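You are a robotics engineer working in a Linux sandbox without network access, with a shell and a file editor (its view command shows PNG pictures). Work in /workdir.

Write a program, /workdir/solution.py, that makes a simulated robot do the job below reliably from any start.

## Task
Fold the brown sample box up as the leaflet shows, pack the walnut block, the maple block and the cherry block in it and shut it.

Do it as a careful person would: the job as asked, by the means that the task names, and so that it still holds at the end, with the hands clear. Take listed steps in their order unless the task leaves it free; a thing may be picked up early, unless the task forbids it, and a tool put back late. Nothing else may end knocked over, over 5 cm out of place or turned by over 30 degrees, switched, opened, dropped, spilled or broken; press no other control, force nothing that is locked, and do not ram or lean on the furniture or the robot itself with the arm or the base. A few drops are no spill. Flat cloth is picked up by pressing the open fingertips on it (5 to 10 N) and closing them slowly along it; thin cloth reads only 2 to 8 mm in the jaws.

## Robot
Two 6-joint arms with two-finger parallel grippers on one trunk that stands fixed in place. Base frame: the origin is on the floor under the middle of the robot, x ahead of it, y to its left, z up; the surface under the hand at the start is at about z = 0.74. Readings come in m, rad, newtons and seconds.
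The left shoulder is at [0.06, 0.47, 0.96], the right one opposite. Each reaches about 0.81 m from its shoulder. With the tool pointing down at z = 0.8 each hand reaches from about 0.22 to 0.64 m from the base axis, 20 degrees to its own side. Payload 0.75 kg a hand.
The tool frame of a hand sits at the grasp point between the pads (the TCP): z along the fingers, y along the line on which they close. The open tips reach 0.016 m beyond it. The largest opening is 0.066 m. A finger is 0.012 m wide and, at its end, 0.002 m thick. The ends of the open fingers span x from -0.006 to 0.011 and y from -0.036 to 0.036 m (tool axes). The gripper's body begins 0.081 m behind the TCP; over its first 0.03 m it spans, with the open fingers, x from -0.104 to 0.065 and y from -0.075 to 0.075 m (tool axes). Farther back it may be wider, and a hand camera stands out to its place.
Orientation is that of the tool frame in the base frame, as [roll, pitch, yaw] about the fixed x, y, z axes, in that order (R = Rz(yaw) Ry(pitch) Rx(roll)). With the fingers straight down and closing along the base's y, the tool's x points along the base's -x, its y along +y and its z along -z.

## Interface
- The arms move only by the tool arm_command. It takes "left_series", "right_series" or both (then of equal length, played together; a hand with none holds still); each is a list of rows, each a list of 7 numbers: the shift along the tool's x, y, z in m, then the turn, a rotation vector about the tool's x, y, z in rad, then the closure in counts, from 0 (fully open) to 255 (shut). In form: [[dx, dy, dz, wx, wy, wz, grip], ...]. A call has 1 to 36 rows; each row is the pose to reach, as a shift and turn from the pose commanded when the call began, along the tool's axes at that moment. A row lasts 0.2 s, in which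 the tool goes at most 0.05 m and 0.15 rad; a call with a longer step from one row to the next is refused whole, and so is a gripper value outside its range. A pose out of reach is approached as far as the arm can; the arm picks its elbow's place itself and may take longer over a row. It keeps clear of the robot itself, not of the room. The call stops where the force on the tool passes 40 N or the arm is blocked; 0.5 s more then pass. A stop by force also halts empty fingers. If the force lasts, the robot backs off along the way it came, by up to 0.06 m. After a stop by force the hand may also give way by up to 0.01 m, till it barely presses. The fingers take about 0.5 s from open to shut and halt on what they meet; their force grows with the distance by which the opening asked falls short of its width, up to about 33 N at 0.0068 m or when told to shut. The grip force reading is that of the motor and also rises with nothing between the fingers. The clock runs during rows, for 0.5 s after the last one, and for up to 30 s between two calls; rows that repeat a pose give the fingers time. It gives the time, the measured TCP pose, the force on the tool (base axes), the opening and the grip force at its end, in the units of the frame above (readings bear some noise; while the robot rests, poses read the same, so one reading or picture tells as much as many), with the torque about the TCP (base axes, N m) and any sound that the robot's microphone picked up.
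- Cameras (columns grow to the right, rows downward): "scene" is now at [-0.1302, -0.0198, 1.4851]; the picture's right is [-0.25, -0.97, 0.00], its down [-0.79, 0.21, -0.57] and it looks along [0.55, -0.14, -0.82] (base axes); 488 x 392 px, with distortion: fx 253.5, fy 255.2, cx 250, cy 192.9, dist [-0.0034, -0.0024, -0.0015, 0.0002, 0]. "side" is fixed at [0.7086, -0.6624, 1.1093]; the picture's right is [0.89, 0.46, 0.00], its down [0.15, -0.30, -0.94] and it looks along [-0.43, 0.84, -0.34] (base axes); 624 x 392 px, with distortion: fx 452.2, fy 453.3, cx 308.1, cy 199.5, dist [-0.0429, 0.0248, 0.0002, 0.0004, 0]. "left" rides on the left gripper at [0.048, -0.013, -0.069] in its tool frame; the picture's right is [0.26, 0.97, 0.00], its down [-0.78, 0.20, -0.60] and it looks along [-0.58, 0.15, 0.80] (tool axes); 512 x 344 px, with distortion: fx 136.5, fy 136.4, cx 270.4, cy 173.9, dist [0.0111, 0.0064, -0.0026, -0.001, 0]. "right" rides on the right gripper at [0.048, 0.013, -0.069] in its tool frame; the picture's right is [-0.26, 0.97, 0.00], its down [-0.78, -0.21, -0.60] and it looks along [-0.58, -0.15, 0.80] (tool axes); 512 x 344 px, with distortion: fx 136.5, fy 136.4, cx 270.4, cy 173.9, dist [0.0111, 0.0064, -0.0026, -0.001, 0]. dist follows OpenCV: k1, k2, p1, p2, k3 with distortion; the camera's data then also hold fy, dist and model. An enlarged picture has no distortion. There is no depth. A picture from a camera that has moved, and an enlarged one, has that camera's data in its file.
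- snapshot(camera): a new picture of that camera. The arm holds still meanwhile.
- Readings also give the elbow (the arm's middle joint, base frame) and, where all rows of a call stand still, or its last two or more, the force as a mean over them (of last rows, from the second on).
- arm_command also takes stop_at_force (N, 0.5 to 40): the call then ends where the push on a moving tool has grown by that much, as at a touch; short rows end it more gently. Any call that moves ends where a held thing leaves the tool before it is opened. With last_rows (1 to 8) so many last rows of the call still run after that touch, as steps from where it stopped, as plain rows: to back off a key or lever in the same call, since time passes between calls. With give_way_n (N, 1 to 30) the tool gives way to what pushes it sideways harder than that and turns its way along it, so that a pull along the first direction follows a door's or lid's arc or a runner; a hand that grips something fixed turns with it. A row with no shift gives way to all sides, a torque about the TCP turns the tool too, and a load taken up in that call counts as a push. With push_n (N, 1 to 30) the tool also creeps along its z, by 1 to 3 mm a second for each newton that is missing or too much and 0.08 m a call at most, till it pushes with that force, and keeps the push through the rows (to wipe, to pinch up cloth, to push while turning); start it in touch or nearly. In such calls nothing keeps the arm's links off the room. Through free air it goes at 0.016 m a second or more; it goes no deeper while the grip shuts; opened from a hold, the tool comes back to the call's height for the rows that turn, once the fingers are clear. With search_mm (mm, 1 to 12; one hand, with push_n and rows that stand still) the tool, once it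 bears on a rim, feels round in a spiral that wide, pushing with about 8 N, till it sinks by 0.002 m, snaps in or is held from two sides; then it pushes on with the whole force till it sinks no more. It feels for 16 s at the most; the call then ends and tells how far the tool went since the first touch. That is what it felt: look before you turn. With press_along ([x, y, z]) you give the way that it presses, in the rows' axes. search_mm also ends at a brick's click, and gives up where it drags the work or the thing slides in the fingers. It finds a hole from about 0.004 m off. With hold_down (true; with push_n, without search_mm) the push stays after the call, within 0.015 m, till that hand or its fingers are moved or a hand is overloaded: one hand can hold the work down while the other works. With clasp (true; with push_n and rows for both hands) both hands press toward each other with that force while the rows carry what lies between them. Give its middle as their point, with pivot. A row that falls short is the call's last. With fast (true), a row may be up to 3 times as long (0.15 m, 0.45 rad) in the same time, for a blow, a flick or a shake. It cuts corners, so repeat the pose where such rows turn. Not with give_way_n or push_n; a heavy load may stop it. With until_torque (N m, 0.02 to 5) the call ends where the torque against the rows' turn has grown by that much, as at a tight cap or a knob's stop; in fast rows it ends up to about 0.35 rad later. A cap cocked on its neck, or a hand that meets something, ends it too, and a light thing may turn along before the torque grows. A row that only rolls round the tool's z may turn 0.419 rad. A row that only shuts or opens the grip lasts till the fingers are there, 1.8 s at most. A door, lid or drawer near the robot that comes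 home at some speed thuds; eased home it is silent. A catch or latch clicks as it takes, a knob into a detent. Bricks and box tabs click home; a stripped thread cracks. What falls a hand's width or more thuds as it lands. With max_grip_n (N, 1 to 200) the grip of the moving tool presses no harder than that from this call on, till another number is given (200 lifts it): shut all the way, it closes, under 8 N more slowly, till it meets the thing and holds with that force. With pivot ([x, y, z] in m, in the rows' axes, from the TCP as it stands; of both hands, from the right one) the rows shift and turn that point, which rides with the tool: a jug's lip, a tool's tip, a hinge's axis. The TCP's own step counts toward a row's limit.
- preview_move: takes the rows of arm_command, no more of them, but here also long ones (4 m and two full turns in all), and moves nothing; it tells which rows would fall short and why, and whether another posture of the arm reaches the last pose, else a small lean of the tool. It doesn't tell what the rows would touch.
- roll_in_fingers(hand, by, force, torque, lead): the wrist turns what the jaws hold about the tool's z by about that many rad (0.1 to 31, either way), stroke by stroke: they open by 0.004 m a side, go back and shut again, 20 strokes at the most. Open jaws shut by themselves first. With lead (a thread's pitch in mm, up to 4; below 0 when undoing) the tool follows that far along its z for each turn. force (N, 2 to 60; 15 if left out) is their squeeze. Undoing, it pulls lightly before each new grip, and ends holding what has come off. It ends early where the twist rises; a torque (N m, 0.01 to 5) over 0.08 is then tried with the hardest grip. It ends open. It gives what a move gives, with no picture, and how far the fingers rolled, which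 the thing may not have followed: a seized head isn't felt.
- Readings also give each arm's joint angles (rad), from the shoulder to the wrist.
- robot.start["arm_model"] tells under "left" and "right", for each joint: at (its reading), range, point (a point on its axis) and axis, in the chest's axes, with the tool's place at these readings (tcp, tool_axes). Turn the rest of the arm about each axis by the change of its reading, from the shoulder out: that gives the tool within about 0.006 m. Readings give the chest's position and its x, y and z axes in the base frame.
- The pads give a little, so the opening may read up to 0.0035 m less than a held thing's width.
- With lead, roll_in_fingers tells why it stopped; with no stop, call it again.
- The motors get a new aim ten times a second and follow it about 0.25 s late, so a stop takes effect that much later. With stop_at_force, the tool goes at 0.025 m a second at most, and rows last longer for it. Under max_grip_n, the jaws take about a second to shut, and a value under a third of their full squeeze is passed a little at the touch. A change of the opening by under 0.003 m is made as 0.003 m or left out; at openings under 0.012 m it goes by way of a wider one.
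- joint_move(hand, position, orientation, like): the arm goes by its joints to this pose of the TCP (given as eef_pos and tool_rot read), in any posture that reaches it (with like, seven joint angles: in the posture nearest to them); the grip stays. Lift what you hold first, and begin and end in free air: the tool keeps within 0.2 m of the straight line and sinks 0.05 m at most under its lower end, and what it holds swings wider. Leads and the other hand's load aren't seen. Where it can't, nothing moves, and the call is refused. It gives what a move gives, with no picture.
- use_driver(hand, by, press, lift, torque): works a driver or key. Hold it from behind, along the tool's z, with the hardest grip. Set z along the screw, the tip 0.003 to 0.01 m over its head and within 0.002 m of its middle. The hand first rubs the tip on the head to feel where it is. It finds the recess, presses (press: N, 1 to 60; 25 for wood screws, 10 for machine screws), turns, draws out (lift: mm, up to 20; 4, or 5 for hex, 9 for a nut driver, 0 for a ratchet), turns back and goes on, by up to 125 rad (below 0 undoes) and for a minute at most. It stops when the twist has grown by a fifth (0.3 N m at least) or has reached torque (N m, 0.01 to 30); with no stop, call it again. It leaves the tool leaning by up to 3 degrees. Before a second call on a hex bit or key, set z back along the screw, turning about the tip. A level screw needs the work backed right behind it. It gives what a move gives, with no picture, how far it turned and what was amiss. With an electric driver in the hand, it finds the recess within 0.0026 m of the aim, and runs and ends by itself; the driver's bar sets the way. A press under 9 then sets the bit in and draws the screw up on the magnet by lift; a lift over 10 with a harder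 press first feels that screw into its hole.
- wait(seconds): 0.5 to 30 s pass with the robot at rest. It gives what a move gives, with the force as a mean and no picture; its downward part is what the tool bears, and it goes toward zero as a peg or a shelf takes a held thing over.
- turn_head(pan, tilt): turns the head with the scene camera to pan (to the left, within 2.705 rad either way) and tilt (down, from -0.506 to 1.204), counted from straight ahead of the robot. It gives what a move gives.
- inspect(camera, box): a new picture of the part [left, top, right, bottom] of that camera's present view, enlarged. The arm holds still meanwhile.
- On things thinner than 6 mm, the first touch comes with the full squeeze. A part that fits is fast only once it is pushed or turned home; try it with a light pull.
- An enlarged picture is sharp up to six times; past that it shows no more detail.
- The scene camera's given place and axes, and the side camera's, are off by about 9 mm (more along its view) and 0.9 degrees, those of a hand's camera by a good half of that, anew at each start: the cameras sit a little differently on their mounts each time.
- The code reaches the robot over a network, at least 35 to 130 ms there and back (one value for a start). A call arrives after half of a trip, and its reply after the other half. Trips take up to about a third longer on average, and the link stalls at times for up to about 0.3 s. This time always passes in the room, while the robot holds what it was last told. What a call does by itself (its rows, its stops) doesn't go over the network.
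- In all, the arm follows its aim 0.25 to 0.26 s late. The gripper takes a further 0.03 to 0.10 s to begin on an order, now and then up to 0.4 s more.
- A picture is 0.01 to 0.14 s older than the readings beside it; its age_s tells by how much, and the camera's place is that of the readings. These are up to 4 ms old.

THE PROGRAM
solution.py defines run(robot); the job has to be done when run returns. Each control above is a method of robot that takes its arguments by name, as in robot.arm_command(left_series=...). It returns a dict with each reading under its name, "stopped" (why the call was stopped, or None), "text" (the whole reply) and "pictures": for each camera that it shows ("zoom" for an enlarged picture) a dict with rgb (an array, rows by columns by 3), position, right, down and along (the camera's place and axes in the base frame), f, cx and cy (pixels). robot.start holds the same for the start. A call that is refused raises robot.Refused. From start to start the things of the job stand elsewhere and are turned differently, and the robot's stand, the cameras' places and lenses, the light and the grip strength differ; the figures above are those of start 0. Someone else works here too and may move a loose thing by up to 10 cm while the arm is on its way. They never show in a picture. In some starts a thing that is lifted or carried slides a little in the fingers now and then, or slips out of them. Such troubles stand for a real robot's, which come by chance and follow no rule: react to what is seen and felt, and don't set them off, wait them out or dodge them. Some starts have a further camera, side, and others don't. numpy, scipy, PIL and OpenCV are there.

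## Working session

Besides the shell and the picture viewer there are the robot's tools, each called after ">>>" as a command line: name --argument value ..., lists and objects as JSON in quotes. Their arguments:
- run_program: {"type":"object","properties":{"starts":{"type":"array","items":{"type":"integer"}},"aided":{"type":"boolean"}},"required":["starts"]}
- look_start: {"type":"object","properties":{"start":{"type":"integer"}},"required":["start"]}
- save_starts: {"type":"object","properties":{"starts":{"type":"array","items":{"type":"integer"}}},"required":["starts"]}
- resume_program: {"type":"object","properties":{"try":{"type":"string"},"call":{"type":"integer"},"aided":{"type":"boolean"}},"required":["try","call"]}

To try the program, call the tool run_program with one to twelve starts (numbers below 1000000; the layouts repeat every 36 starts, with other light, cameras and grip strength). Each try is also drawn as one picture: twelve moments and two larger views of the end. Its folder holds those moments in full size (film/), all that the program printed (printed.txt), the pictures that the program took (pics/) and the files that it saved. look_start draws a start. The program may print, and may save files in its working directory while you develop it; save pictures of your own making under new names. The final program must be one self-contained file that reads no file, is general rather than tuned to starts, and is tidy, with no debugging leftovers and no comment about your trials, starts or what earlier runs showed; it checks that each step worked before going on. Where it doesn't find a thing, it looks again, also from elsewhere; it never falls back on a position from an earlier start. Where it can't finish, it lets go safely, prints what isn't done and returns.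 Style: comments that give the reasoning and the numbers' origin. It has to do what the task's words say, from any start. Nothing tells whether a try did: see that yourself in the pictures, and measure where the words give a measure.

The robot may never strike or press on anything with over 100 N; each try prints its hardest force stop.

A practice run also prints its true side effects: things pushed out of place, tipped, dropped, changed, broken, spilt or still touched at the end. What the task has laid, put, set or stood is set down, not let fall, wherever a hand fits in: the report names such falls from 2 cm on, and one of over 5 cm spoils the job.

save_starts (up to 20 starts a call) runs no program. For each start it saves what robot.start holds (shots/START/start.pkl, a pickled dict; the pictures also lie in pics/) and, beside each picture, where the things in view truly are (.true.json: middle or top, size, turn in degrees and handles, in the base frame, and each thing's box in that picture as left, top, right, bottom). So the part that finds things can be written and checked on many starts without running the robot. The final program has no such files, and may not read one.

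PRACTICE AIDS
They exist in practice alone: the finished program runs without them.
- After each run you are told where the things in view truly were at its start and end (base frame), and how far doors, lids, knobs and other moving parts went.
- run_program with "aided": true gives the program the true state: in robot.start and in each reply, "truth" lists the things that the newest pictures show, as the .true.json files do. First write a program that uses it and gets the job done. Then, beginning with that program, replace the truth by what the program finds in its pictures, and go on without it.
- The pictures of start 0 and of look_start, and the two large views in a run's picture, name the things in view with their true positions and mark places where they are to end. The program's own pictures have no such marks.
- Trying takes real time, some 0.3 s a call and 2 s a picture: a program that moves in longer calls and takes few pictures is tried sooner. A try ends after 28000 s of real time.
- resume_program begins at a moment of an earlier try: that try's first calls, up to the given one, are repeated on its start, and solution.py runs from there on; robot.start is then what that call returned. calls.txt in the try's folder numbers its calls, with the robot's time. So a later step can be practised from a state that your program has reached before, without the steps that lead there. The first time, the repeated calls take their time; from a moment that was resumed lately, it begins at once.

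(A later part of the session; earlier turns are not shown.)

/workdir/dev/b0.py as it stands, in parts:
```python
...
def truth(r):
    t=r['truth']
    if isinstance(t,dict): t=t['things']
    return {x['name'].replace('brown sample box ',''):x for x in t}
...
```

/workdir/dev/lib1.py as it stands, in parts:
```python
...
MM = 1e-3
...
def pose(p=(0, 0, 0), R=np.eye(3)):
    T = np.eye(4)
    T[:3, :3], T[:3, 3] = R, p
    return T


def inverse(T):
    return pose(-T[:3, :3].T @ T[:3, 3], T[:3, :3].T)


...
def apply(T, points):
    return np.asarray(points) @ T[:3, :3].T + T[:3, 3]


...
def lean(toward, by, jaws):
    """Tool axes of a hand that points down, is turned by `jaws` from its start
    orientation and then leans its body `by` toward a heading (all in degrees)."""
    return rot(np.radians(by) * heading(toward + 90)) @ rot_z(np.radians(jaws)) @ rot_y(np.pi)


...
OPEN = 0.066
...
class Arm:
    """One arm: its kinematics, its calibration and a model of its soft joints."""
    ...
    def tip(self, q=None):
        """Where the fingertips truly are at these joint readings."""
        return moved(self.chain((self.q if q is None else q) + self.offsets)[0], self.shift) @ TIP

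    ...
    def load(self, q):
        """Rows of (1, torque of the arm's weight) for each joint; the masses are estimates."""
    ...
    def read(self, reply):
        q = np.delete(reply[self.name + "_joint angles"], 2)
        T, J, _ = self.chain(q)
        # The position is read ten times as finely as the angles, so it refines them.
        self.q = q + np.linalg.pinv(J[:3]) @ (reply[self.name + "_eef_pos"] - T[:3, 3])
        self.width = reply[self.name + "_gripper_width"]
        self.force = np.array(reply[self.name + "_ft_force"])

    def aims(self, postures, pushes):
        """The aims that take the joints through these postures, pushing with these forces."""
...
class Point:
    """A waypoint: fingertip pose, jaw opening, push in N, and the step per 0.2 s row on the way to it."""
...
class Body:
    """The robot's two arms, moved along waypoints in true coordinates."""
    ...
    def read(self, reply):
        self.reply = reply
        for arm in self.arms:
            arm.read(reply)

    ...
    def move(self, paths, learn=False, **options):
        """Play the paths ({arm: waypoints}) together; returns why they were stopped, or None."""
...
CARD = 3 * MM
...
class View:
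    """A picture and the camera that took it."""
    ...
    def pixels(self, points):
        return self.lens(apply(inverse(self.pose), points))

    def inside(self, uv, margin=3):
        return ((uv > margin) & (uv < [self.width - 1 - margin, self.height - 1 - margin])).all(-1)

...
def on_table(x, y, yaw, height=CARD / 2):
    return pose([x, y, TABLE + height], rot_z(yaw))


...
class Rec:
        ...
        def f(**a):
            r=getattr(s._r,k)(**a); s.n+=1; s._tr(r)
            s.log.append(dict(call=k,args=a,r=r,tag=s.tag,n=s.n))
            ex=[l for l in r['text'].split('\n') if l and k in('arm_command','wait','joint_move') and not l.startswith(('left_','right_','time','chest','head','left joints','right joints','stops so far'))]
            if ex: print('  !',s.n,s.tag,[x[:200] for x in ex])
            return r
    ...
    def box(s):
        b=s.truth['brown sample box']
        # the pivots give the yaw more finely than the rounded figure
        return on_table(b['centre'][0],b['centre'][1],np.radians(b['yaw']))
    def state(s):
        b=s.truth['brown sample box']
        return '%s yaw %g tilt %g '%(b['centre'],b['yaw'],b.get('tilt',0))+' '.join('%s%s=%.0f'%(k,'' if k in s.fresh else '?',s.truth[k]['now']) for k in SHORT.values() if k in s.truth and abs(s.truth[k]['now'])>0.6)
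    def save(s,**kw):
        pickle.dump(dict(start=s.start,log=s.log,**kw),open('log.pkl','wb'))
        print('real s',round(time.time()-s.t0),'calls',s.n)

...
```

```bash
cd /workdir
cat > dev/exp_base.py <<'EOF'

def resume(robot,path):
    d=pickle.load(open(path,'rb'))
    robot=Rec(robot); body=Body(robot)
    for a,c in zip(body.arms,d['cal']): a.__dict__.update(c)
    body.read(robot.start)
    st=d['start']['truth']; st=st['things'] if isinstance(st,dict) else st
    b=[x for x in st if x['name']=='brown sample box'][0]
    G=d.get('G'); 
    if G is None: G=d['B']@inverse(on_table(b['centre'][0],b['centre'][1],np.radians(b['yaw'])))
    robot.G=G
    for k,v in d.get('truth',{}).items(): robot.truth.setdefault(k,v)
    return robot,body,G
def finish(robot,body):
    robot.save(cal=[dict(a.__dict__) for a in body.arms],G=robot.G,truth=robot.truth)
def zoom(robot,P,half=0.2):
    v=View(robot.snapshot(camera='scene')['pictures']['scene']) if not hasattr(zoom,'v') else zoom.v
    zoom.v=v
    u=v.pixels(np.array(P,float)); s=max(half*v.f[0]/np.linalg.norm(P-v.pose[:3,3]),41)
    return robot.inspect(camera='scene',box=[int(u[0]-s),int(u[1]-s*.8),int(u[0]+s),int(u[1]+s*.8)])
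def side(robot,P,half=0.2):
    v=View(robot.snapshot(camera='side')['pictures']['side']) if not hasattr(side,'v') else side.v
    side.v=v
    u=v.pixels(np.array(P,float)); s=max(half*v.f[0]/np.linalg.norm(P-v.pose[:3,3]),52)
    return robot.inspect(camera='side',box=[int(u[0]-s),int(u[1]-s*.63),int(u[0]+s),int(u[1]+s*.63)])
def at(B,p,R,finger=0,w=OPEN):
    "tip pose so that the end of one finger (pad side) is at p (mm, box frame, z from table)"
    R=B[:3,:3]@R
    return pose(apply(B,np.array(p,float)*MM-[0,0,CARD/2])-R[:,1]*finger*w/2,R)
def where(B,arm,finger=0):
    T=arm.tip(); return ((apply(inverse(B),T[:3,3]+T[:3,1]*finger*arm.width/2)+[0,0,CARD/2])/MM).round(1)
EOF
cat > dev/mk.sh <<'EOF'
#!/bin/bash
# usage: mk.sh experiment.py
cd /workdir; cat src/a_core.py src/b_vision0.py src/z_dev.py dev/cal_exp.py dev/exp_base.py > dev/lib1.py; cat dev/lib1.py $1 > solution.py
EOF
chmod +x dev/mk.sh
cat > dev/e1.py <<'EOF'
def run(robot):
    robot,body,G=resume(robot,'/workdir/runs/007_start1/log.pkl')
    L,R=body.arms
    try:
        robot.turn_head(pan=0.0,tilt=1.0)
        B=G@robot.box(); zoom(robot,apply(B,[0,0.2,0]))
        # hold the lid with the right hand
        Rh=lean(-110,30,70)
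        body.move({R:[Point(at(B,(0,170,40),Rh),opening=0.0,step=0.035,by_joints=True),Point(at(B,(0,170,3),Rh),step=0.008)]})
        print('touch',where(B,R),R.force,robot.state())
        body.move({R:[Point(at(B,(0,170,3),Rh),push=(0,0,-10),step=0.008,dwell=1)]})
        print('hold',where(B,R),R.force,robot.state())
        Rl=lean(90,20,0); f=1
        def arc(th,rho): return at(B,(0,279.2+rho*np.cos(np.radians(th)),1.5+rho*np.sin(np.radians(th))),Rl,f)
        body.move({L:[Point(at(B,(0,326,30),Rl,f),step=0.035,by_joints=True),Point(at(B,(0,326,0),Rl,f),step=0.006),Point(at(B,(0,326,0),Rl,f),push=(0,0,-3))]})
        print('down',where(B,L,f),L.force,robot.state())
        body.move({L:[Point(at(B,(0,312,0),Rl,f),push=(0,0,-3),step=0.003)]})
        print('edge',where(B,L,f),L.force,robot.state())
        side(robot,apply(B,[0,0.28,0]),0.1); zoom(robot,apply(B,[0,0.28,0]),0.1)
        for path in ([(15,33)],[(30,30),(45,27)],[(20,45)],[(45,27),(60,27),(75,27),(90,27)],[(90,27)],[(45,45)],[(60,27),(90,27),(110,27),(130,27)],[(90,45)]):
            body.move({L:[Point(arc(*p),step=0.003) for p in path]})
            print(path[-1],where(B,L,f),L.force,robot.state())
            zoom(robot,apply(B,[0,0.28,0]),0.1); print('    ',robot.state())
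        for t in (2,5,20):
            robot.wait(seconds=t); zoom(robot,apply(B,[0,0.28,0]),0.1); print('wait',t,robot.truth['flap']['now'])
    except Exception: traceback.print_exc()
    finish(robot,body)
EOF
dev/mk.sh dev/e1.py
```

```text
(no output)
```

>>> resume_program --try "007_start1" --call 36 --aided true

```text
start 1: the program ran to its end; ended at 124 s after 32 calls; force stops 2, the hardest at 41 N; side effects: sample box lid is still touched; picture: runs/008_start1/film.png
truly, at the start (base frame, m): brown sample box middle [0.334, -0.082, 0.741], turned 2.0 degrees; walnut block middle [0.494, 0.182, 0.749], turned 78.0 degrees; brown sample box inside top [0.334, -0.081, 0.743], turned 2.0 degrees; maple block middle [0.54, -0.078, 0.749], turned 50.0 degrees; cherry block middle [0.526, -0.229, 0.749], turned 152.0 degrees; brown sample box back wall middle [0.33, 0.022, 0.741], turned to -0.0 degrees (shut 90.0, open 0.0); brown sample box lid middle [0.327, 0.121, 0.741], turned to 0.0 degrees (shut 90.0, open 0.0); brown sample box right back ear middle [0.434, 0.025, 0.741], turned to 0.0 degrees (shut 90.0, open 0.0); brown sample box right lid wing middle [0.421, 0.127, 0.741], turned to 0.0 degrees (shut 90.0, open 0.0); brown sample box left lid wing middle [0.233, 0.121, 0.741], turned to 0.0 degrees (shut 90.0, open 0.0); brown sample box left back ear middle [0.226, 0.018, 0.741], turned to 0.0 degrees (shut 90.0, open 0.0); brown sample box lid flap middle [0.324, 0.215, 0.741], turned to 0.0 degrees (shut 90.0, open 0.0); brown sample box right side middle [0.438, -0.079, 0.741], turned to 0.0 degrees (shut 90.0, open 0.0); brown sample box left side middle [0.23, -0.086, 0.741], turned to 0.0 degrees (shut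 90.0, open 0.0); brown sample box front wall middle [0.337, -0.187, 0.741], turned to -0.0 degrees (shut 90.0, open 0.0); brown sample box wall top middle [0.338, -0.212, 0.741], turned to -0.0 degrees (shut 90.0, open 0.0)
truly, at the end (base frame, m): brown sample box middle [0.338, -0.084, 0.742], turned 1.0 degrees; walnut block middle [0.494, 0.182, 0.749], turned 78.0 degrees; brown sample box inside top [0.338, -0.083, 0.743], turned 1.0 degrees; maple block middle [0.54, -0.078, 0.749], turned 50.0 degrees; cherry block middle [0.526, -0.229, 0.749], turned 152.0 degrees; brown sample box lid middle [0.334, 0.119, 0.741], turned to 0.0 degrees (shut 90.0, open 0.0); brown sample box back wall middle [0.336, 0.02, 0.742], turned to -0.0 degrees (shut 90.0, open 0.0); brown sample box lid flap middle [0.331, 0.213, 0.741], turned to 0.0 degrees (shut 90.0, open 0.0); brown sample box left lid wing middle [0.239, 0.12, 0.742], turned to 0.1 degrees (shut 90.0, open 0.0); brown sample box right lid wing middle [0.428, 0.124, 0.742], turned to 0.1 degrees (shut 90.0, open 0.0); brown sample box left back ear middle [0.232, 0.017, 0.742], turned to 0.0 degrees (shut 90.0, open 0.0); brown sample box right back ear middle [0.44, 0.022, 0.742], turned to 0.0 degrees (shut 90.0, open 0.0); brown sample box left side middle [0.234, -0.087, 0.742], turned to 0.0 degrees (shut 90.0, open 0.0); brown sample box right side middle [0.442, -0.082, 0.742], turned to 0.0 degrees (shut 90.0, open 0.0); brown sample box front wall middle [0.341, -0.189, 0.741], turned to 0.0 degrees (shut 90.0, open 0.0); brown sample box left front ear middle [0.237, -0.194, 0.742], turned to 0.0 degrees (shut 90.0, open 0.0)
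truly, parts that move: brown sample box back wall turns from 90 (shut) to 0 (open) degrees: -0 at the start, -0 to -0 on the way, -0 at the end; brown sample box lid turns from 90 (shut) to 0 (open) degrees: 0 at the start, 0 to 0 on the way, 0 at the end; brown sample box right back ear turns from 90 (shut) to 0 (open) degrees: 0 at the start, 0 to 0 on the way, 0 at the end; brown sample box right lid wing turns from 90 (shut) to 0 (open) degrees: 0 at the start, 0 to 0.1 on the way, 0.1 at the end; brown sample box left lid wing turns from 90 (shut) to 0 (open) degrees: 0 at the start, 0 to 0.1 on the way, 0.1 at the end; brown sample box left back ear turns from 90 (shut) to 0 (open) degrees: 0 at the start, 0 to 0 on the way, 0 at the end; brown sample box lid flap turns from 90 (shut) to 0 (open) degrees: 0 at the start, 0 to 0 on the way, 0 at the end; brown sample box right side turns from 90 (shut) to 0 (open) degrees: 0 at the start, 0 to 0 on the way, 0 at the end
touch [  0.8 170.8   6.8] [ -9.2 -16.3   8.8] [0.334, -0.081, 0.742] yaw 2 tilt 0 
hold [  0.9 171.    6.6] [10.8 19.8 12.9] [0.334, -0.081, 0.742] yaw 2 tilt 0 
down [ -2.2 326.4   0.6] [ 0.6  4.2 21.9] [0.334, -0.082, 0.741] yaw 2 tilt 0 
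  ! 7  ['stopped in row 5 (left hand): the force on the tool passed its limit at 41 N (the readings are from after the stop); the commanded pose is now the measured one']
edge [ -2.3 326.2   0.7] [ 6.4 -1.9  4.4] [0.334, -0.081, 0.742] yaw 2 tilt 0 
(15, 33) [  3.2 307.6  17. ] [-1.2  1.7 -7.6] [0.334, -0.081, 0.742] yaw 2 tilt 0 
     [0.334, -0.081, 0.742] yaw 2 tilt 0 
(45, 27) [  3.9 295.2  26.5] [-2.   2.7 -9.3] [0.334, -0.081, 0.742] yaw 2 tilt 0 
     [0.334, -0.081, 0.742] yaw 2 tilt 0 
(20, 45) [  4.3 317.9  24. ] [10.8 -8.2 -7.9] [0.334, -0.081, 0.742] yaw 2 tilt 0 
     [0.334, -0.081, 0.742] yaw 2 tilt 0 
(90, 27) [  3.4 276.9  33.8] [-10.6   9.1   2.5] [0.334, -0.081, 0.742] yaw 2 tilt 0 
     [0.334, -0.081, 0.742] yaw 2 tilt 0 
(90, 27) [  4.4 275.9  34.7] [-5.   5.   4.3] [0.334, -0.081, 0.742] yaw 2 tilt 0 
     [0.334, -0.081, 0.742] yaw 2 tilt 0 
(45, 45) [  2.3 308.1  39.2] [10.3 -8.7 -6.8] [0.334, -0.081, 0.742] yaw 2 tilt 0 
     [0.334, -0.081, 0.742] yaw 2 tilt 0 
  ! 23  ['stopped in row 21 (left hand): the force on the tool passed its limit at 40 N (the readings are from after the stop) (hand on the other arm); the commanded pose is now the measured one']
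(130, 27) [ 15.7 270.8  33.1] [ 3.2 -1.5 -0.2] [0.338, -0.085, 0.742] yaw 1 tilt 0 
     [0.338, -0.085, 0.742] yaw 1 tilt 0 
(90, 45) [  2.5 276.5  53. ] [ 9.1 -7.  -9.2] [0.338, -0.084, 0.742] yaw 1 tilt 0 
     [0.338, -0.084, 0.742] yaw 1 tilt 0 
wait 2 0.0
wait 5 0.0
wait 20 0.0
real s 80 calls 32
```

```bash
cd /workdir; ls; ls src dev runs; cat src/a_core.py
```

```text
dev
m.png
m2.png
pics
runs
shots
solution.py
src
start0
dev:
an1.py
b0.py
base0.py
cal_exp.py
e1.py
exp_base.py
flat0.py
kin0.py
lib1.py
mk.sh
mont.py
rect.py

runs:
002_start0
003_start0
004_start1
005_start1
006_start1
007_start1
007_start7
008_start1

src:
a_core.py
b_vision0.py
z_dev.py
import itertools

import cv2
import numpy as np
from scipy.optimize import least_squares
from scipy.spatial import ConvexHull, cKDTree
from scipy.spatial.transform import Rotation

MM = 1e-3
TABLE = 0.74


class Trouble(Exception):
    """A step has failed and cannot be put right."""


# ---------------------------------------------------------------- geometry

def unit(v):
    v = np.asarray(v, float)
    return v / (np.linalg.norm(v, axis=-1, keepdims=True) + 1e-12)


def rot(vector):
    return cv2.Rodrigues(np.asarray(vector, float))[0]


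def rotvec(R):
    return Rotation.from_matrix(R).as_rotvec()


def rot_y(a):
    c, s = np.cos(a), np.sin(a)
    return np.array([[c, 0, s], [0, 1, 0], [-s, 0, c]])


def rot_z(a):
    c, s = np.cos(a), np.sin(a)
    return np.array([[c, -s, 0], [s, c, 0], [0, 0, 1]])


def pose(p=(0, 0, 0), R=np.eye(3)):
    T = np.eye(4)
    T[:3, :3], T[:3, 3] = R, p
    return T


def inverse(T):
    return pose(-T[:3, :3].T @ T[:3, 3], T[:3, :3].T)


def twist(x):
    return pose(x[:3], rot(x[3:]))


def untwist(T):
    return np.r_[T[:3, 3], rotvec(T[:3, :3])]


def apply(T, points):
    return np.asarray(points) @ T[:3, :3].T + T[:3, 3]


def moved(T, shift):
    return pose(T[:3, 3] + shift, T[:3, :3])


def blend(A, B, s):
    return pose(A[:3, 3] * (1 - s) + B[:3, 3] * s, A[:3, :3] @ rot(s * rotvec(A[:3, :3].T @ B[:3, :3])))


def apart(A, B):
    """Distance and angle between two poses."""
    return np.linalg.norm(A[:3, 3] - B[:3, 3]), np.linalg.norm(rotvec(A[:3, :3].T @ B[:3, :3]))


def wrap(a, period=2 * np.pi):
    return (a + period / 2) % period - period / 2


def heading(degrees):
    return np.array([np.cos(np.radians(degrees)), np.sin(np.radians(degrees)), 0])


def lean(toward, by, jaws):
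    """Tool axes of a hand that points down, is turned by `jaws` from its start
    orientation and then leans its body `by` toward a heading (all in degrees)."""
    return rot(np.radians(by) * heading(toward + 90)) @ rot_z(np.radians(jaws)) @ rot_y(np.pi)


# ---------------------------------------------------------------- the arms

# Link lengths and joint ranges are those of robot.start["arm_model"].
UPPER_ARM, FOREARM, WRIST_TO_TCP = np.array([0.0596, 0, 0.3]), 0.3, 0.1998
JOINT_LOW = np.array([-3.054, -1.815, 0.035, -3.054, -1.833, -3.054])
JOINT_HIGH = np.array([3.054, 1.222, 3.107, 3.054, 2.199, 3.054])
# All plans place the middle of the fingertips, which lies here in the tool frame.
TIP = pose([0.0025, 0, 0.016])
OPEN = 0.066
# N m per rad of the joints' servos, from their sag under the arm's weight.
STIFFNESS = np.array([43, 265, 227, 78, 37, 10.4])


class Arm:
    """One arm: its kinematics, its calibration and a model of its soft joints."""

    def __init__(self, name):
        self.name = name
        self.sign = -1 if name == "left" else 1
        self.shoulder = np.array([0.06, -0.47 * self.sign, 0.96])
        self.offsets, self.shift, self.mount = np.zeros(6), np.zeros(3), np.eye(4)
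        self.q = self.aim = self.goal = None
        self.width = self.opening = OPEN
        # A joint comes to rest short of its aim by sag + friction * (way it moved).
        # Both grow with the load: columns are 1 and the weight's torque.
        self.sag = np.array([[0, 0], [6, 2.8], [6, 0], [0, 6], [0, 10], [0, 0]]) * 1e-3
        self.friction = np.array([[2.5, 0], [12.5, 1], [9, 0], [5, 0], [5, 0], [3, 0]]) * 1e-3
        self.rests = []

    def chain(self, q):
        """TCP pose, Jacobian and (shoulder, elbow, wrist) of the ideal arm."""
        s = self.sign
        R0 = rot_z(s * q[0])
        R1 = R0 @ rot_y(q[1])
        R2 = R1 @ rot_y(q[2])
        R4 = R2 @ rot_z(s * q[3]) @ rot_y(q[4])
        R5 = R4 @ rot_z(s * q[5])
        elbow = self.shoulder + R1 @ UPPER_ARM
        wrist = elbow + R2[:, 2] * FOREARM
        tcp = wrist + R5[:, 2] * WRIST_TO_TCP
        axes = np.array([s * R0[:, 2], R1[:, 1], R2[:, 1], s * R2[:, 2], R4[:, 1], s * R5[:, 2]])
        points = np.array([self.shoulder, self.shoulder, elbow, wrist, wrist, wrist])
        return pose(tcp, R5), np.vstack([np.cross(axes, tcp - points).T, axes.T]), points[1:4]

    def tip(self, q=None):
        """Where the fingertips truly are at these joint readings."""
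        return moved(self.chain((self.q if q is None else q) + self.offsets)[0], self.shift) @ TIP

    def joints_for(self, tip, near=None):
        """The joint readings that put the fingertips there, or None if there are none."""
        T = moved(tip, -self.shift) @ inverse(TIP)
        wrist = T[:3, 3] - WRIST_TO_TCP * T[:3, 2] - self.shoulder
        out, upper = np.hypot(*wrist[:2]), np.linalg.norm(UPPER_ARM)
        cosine = (wrist @ wrist - upper ** 2 - FOREARM ** 2) / (2 * upper * FOREARM)
        if abs(cosine) > 1:
            return None
        swing, bend, crank = np.arctan2(wrist[1], wrist[0]), np.arccos(cosine), np.arctan2(*UPPER_ARM[::2])
        rise = np.arctan2(out, wrist[2]) - np.arctan2(FOREARM * np.sin(bend), upper + FOREARM * cosine)
        M = (rot_z(swing) @ rot_y(rise + bend)).T @ T[:3, :3]
        s = self.sign
        options = [np.array([s * swing, rise - crank, bend + crank, s * np.arctan2(f * M[1, 2], f * M[0, 2]),
                             f * np.arccos(np.clip(M[2, 2], -1, 1)), s * np.arctan2(f * M[2, 1], -f * M[2, 0])])
                   - self.offsets for f in (1, -1)]
        q = options[0] if near is None else min(options, key=lambda o: np.abs(o - near).sum())
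        return q if (q > JOINT_LOW + 0.03).all() and (q < JOINT_HIGH - 0.03).all() else None

    def load(self, q):
        """Rows of (1, torque of the arm's weight) for each joint; the masses are estimates."""
        T, J, (shoulder, elbow, wrist) = self.chain(q)
        masses = np.array([0.8, 0.73, 0.11, 0.6])
        centres = np.array([shoulder + 0.7 * (elbow - shoulder), elbow + 0.63 * (wrist - elbow),
                            wrist + 0.04 * T[:3, 2], wrist + 0.11 * T[:3, 2] - 0.015 * T[:3, 0]])
        torque = np.zeros(6)
        for j, (point, first) in enumerate([(shoulder, 0), (elbow, 1), (wrist, 2), (wrist, 2), (wrist, 3)], 1):
            torque[j] = J[3:, j] @ np.cross(masses[first:] @ (centres[first:] - point), [0, 0, -9.81])
        return np.column_stack([np.ones(6), torque])

    def play(self, q):
        """Sag and half the width of the friction's dead band at this posture."""
        load = self.load(q)
        return (self.sag * load).sum(1), (self.friction * np.abs(load)).sum(1)

    def learn(self, way):
        """Take in where the joints came to rest after a free move, and refit sag and friction."""
        sag, friction = self.play(self.q)
        self.rests.append((self.q - self.aim, way, self.load(self.q)))
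        errors, ways, loads = (np.array(x) for x in zip(*self.rests[-40:]))
        for j in range(6):
            rows = np.abs(ways[:, j]) > 0.99
            load, w = loads[rows, j], ways[rows, j]
            left = errors[rows, j] - load @ self.sag[j] + w * (np.abs(load) @ self.friction[j])
            A = np.column_stack([np.ones(len(w)), -w])
            change = np.linalg.solve(A.T @ A + 1.5 * np.eye(2), A.T @ left)
            self.sag[j, 0] += change[0]
            self.friction[j, 0] = max(self.friction[j, 0] + change[1], 1e-3)

    def read(self, reply):
        q = np.delete(reply[self.name + "_joint angles"], 2)
        T, J, _ = self.chain(q)
        # The position is read ten times as finely as the angles, so it refines them.
        self.q = q + np.linalg.pinv(J[:3]) @ (reply[self.name + "_eef_pos"] - T[:3, 3])
        self.width = reply[self.name + "_gripper_width"]
        self.force = np.array(reply[self.name + "_ft_force"])

    def aims(self, postures, pushes):
        """The aims that take the joints through these postures, pushing with these forces."""
        sag, friction = self.play(self.q)
        way = np.clip((self.aim - self.q + sag) / friction, -1, 1)
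        last, aims = self.q, []
        for q, push in zip(postures, pushes):
            # A joint counts as having turned round after 3 mrad; less would only chatter.
            way = np.clip(way + (q - last) / 0.0015, -1, 1)
            sag, friction = self.play(q)
            torque = self.chain(q)[1][:3].T @ push
            aims.append(np.clip(q - sag + friction * way + torque / STIFFNESS, JOINT_LOW + 0.004, JOINT_HIGH - 0.004))
            last = q
        return aims, way


class Point:
    """A waypoint: fingertip pose, jaw opening, push in N, and the step per 0.2 s row on the way to it."""

    def __init__(self, tip, opening=None, push=(0, 0, 0), step=0.02, dwell=0, by_joints=False):
        self.tip, self.opening, self.push = tip, opening, np.array(push, float)
        self.step, self.dwell, self.by_joints = step, dwell, by_joints


class Body:
    """The robot's two arms, moved along waypoints in true coordinates."""

    def __init__(self, robot):
        self.robot = robot
        self.left, self.right = self.arms = Arm("left"), Arm("right")
        self.heard = ""
        self.read(robot.start)
        for arm in self.arms:
            arm.aim = arm.q.copy()
            arm.push = np.zeros(3)

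    def read(self, reply):
        self.reply = reply
        for arm in self.arms:
            arm.read(reply)

    @staticmethod
    def rows(arm, points):
        """Posture, opening and push for each row of a path that begins where the arm is."""
        q, opening, push, rows = arm.q, arm.opening, arm.push, []
        for point in points:
            start, q_start = arm.tip(q), q
            distance, angle = apart(start, point.tip)
            # Turning about the tips swings the wrist, 0.2 m up, so it counts as a way too.
            count = max(distance / point.step, angle / min(0.11, point.step / 0.1), 1)
            if point.by_joints:
                q_end = arm.joints_for(point.tip)
                if q_end is None:
                    raise Trouble(f"the {arm.name} hand cannot reach {point.tip[:3, 3].round(3)}")
                count = max(count, np.abs(q_end - q).max() / 0.13)
            count = int(np.ceil(count))
            new_opening = opening if point.opening is None else point.opening
            for s in np.arange(1, count + 1) / count:
                new = q_start + s * (q_end - q_start) if point.by_joints else arm.joints_for(blend(start, point.tip, s), q)
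                if new is None or np.abs(new - q).max() > 1:
                    raise Trouble(f"the {arm.name} hand cannot go straight to {point.tip[:3, 3].round(3)}")
                q = new
                rows.append((q, opening + s * (new_opening - opening), push + s * (point.push - push)))
            opening, push = new_opening, point.push
            rows += rows[-1:] * point.dwell
        return rows

    def move(self, paths, learn=False, **options):
        """Play the paths ({arm: waypoints}) together; returns why they were stopped, or None."""
        plans, ways = {}, {}
        for arm, points in paths.items():
            postures, openings, pushes = zip(*self.rows(arm, points))
            aims, ways[arm] = arm.aims(postures, pushes)
            plan, last = [], arm.aim
            for aim, opening in zip(aims, openings):
                # Crossing the dead band may make a row longer than is allowed: split it.
                distance, angle = apart(arm.chain(last)[0], arm.chain(aim)[0])
                parts = int(max(distance / 0.047, angle / 0.14)) + 1
                plan += [(last + (aim - last) * (k + 1) / parts, opening) for k in range(parts)]
                last = aim
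            plans[arm], arm.push, arm.goal = plan, pushes[-1], points[-1].tip
        length = max(map(len, plans.values()))
        for first in range(0, length, 36):
            series = {}
            for arm, plan in plans.items():
                part = (plan + plan[-1:] * length)[first:min(first + 36, length)]
                back = inverse(arm.chain(arm.aim)[0])
                series[arm.name + "_series"] = [
                    untwist(back @ arm.chain(aim)[0]).tolist() + [int(round(255 * (1 - opening / OPEN)))]
                    for aim, opening in part]
                arm.aim, arm.opening = part[-1]
            self.read(self.robot.arm_command(**series, **options))
            self.heard += self.reply["text"]
            short = "out of reach" in self.reply["text"]
            if self.reply["stopped"] or short:
                for arm in plans:
                    self.take_up(arm)
                return self.reply["stopped"] or "out of reach"
        if learn:
            for arm in plans:
                arm.learn(ways[arm])
        return None

    def take_up(self, arm):
        """After a stop the robot aims at the pose it measured."""
        arm.aim, arm.push = arm.q.copy(), np.zeros(3)

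    def fix_aim(self, arm, tip):
        """Go by joint_move, the one absolute command, after which the arm's aim is known exactly."""
        q = arm.joints_for(tip)
        T = arm.chain(q)[0]
        self.read(self.robot.joint_move(hand=arm.name, position=T[:3, 3].tolist(), like=np.insert(q, 2, 0).tolist(),
                                        orientation=Rotation.from_matrix(T[:3, :3]).as_euler("xyz").tolist()))
        arm.aim, arm.push = q, np.zeros(3)
```

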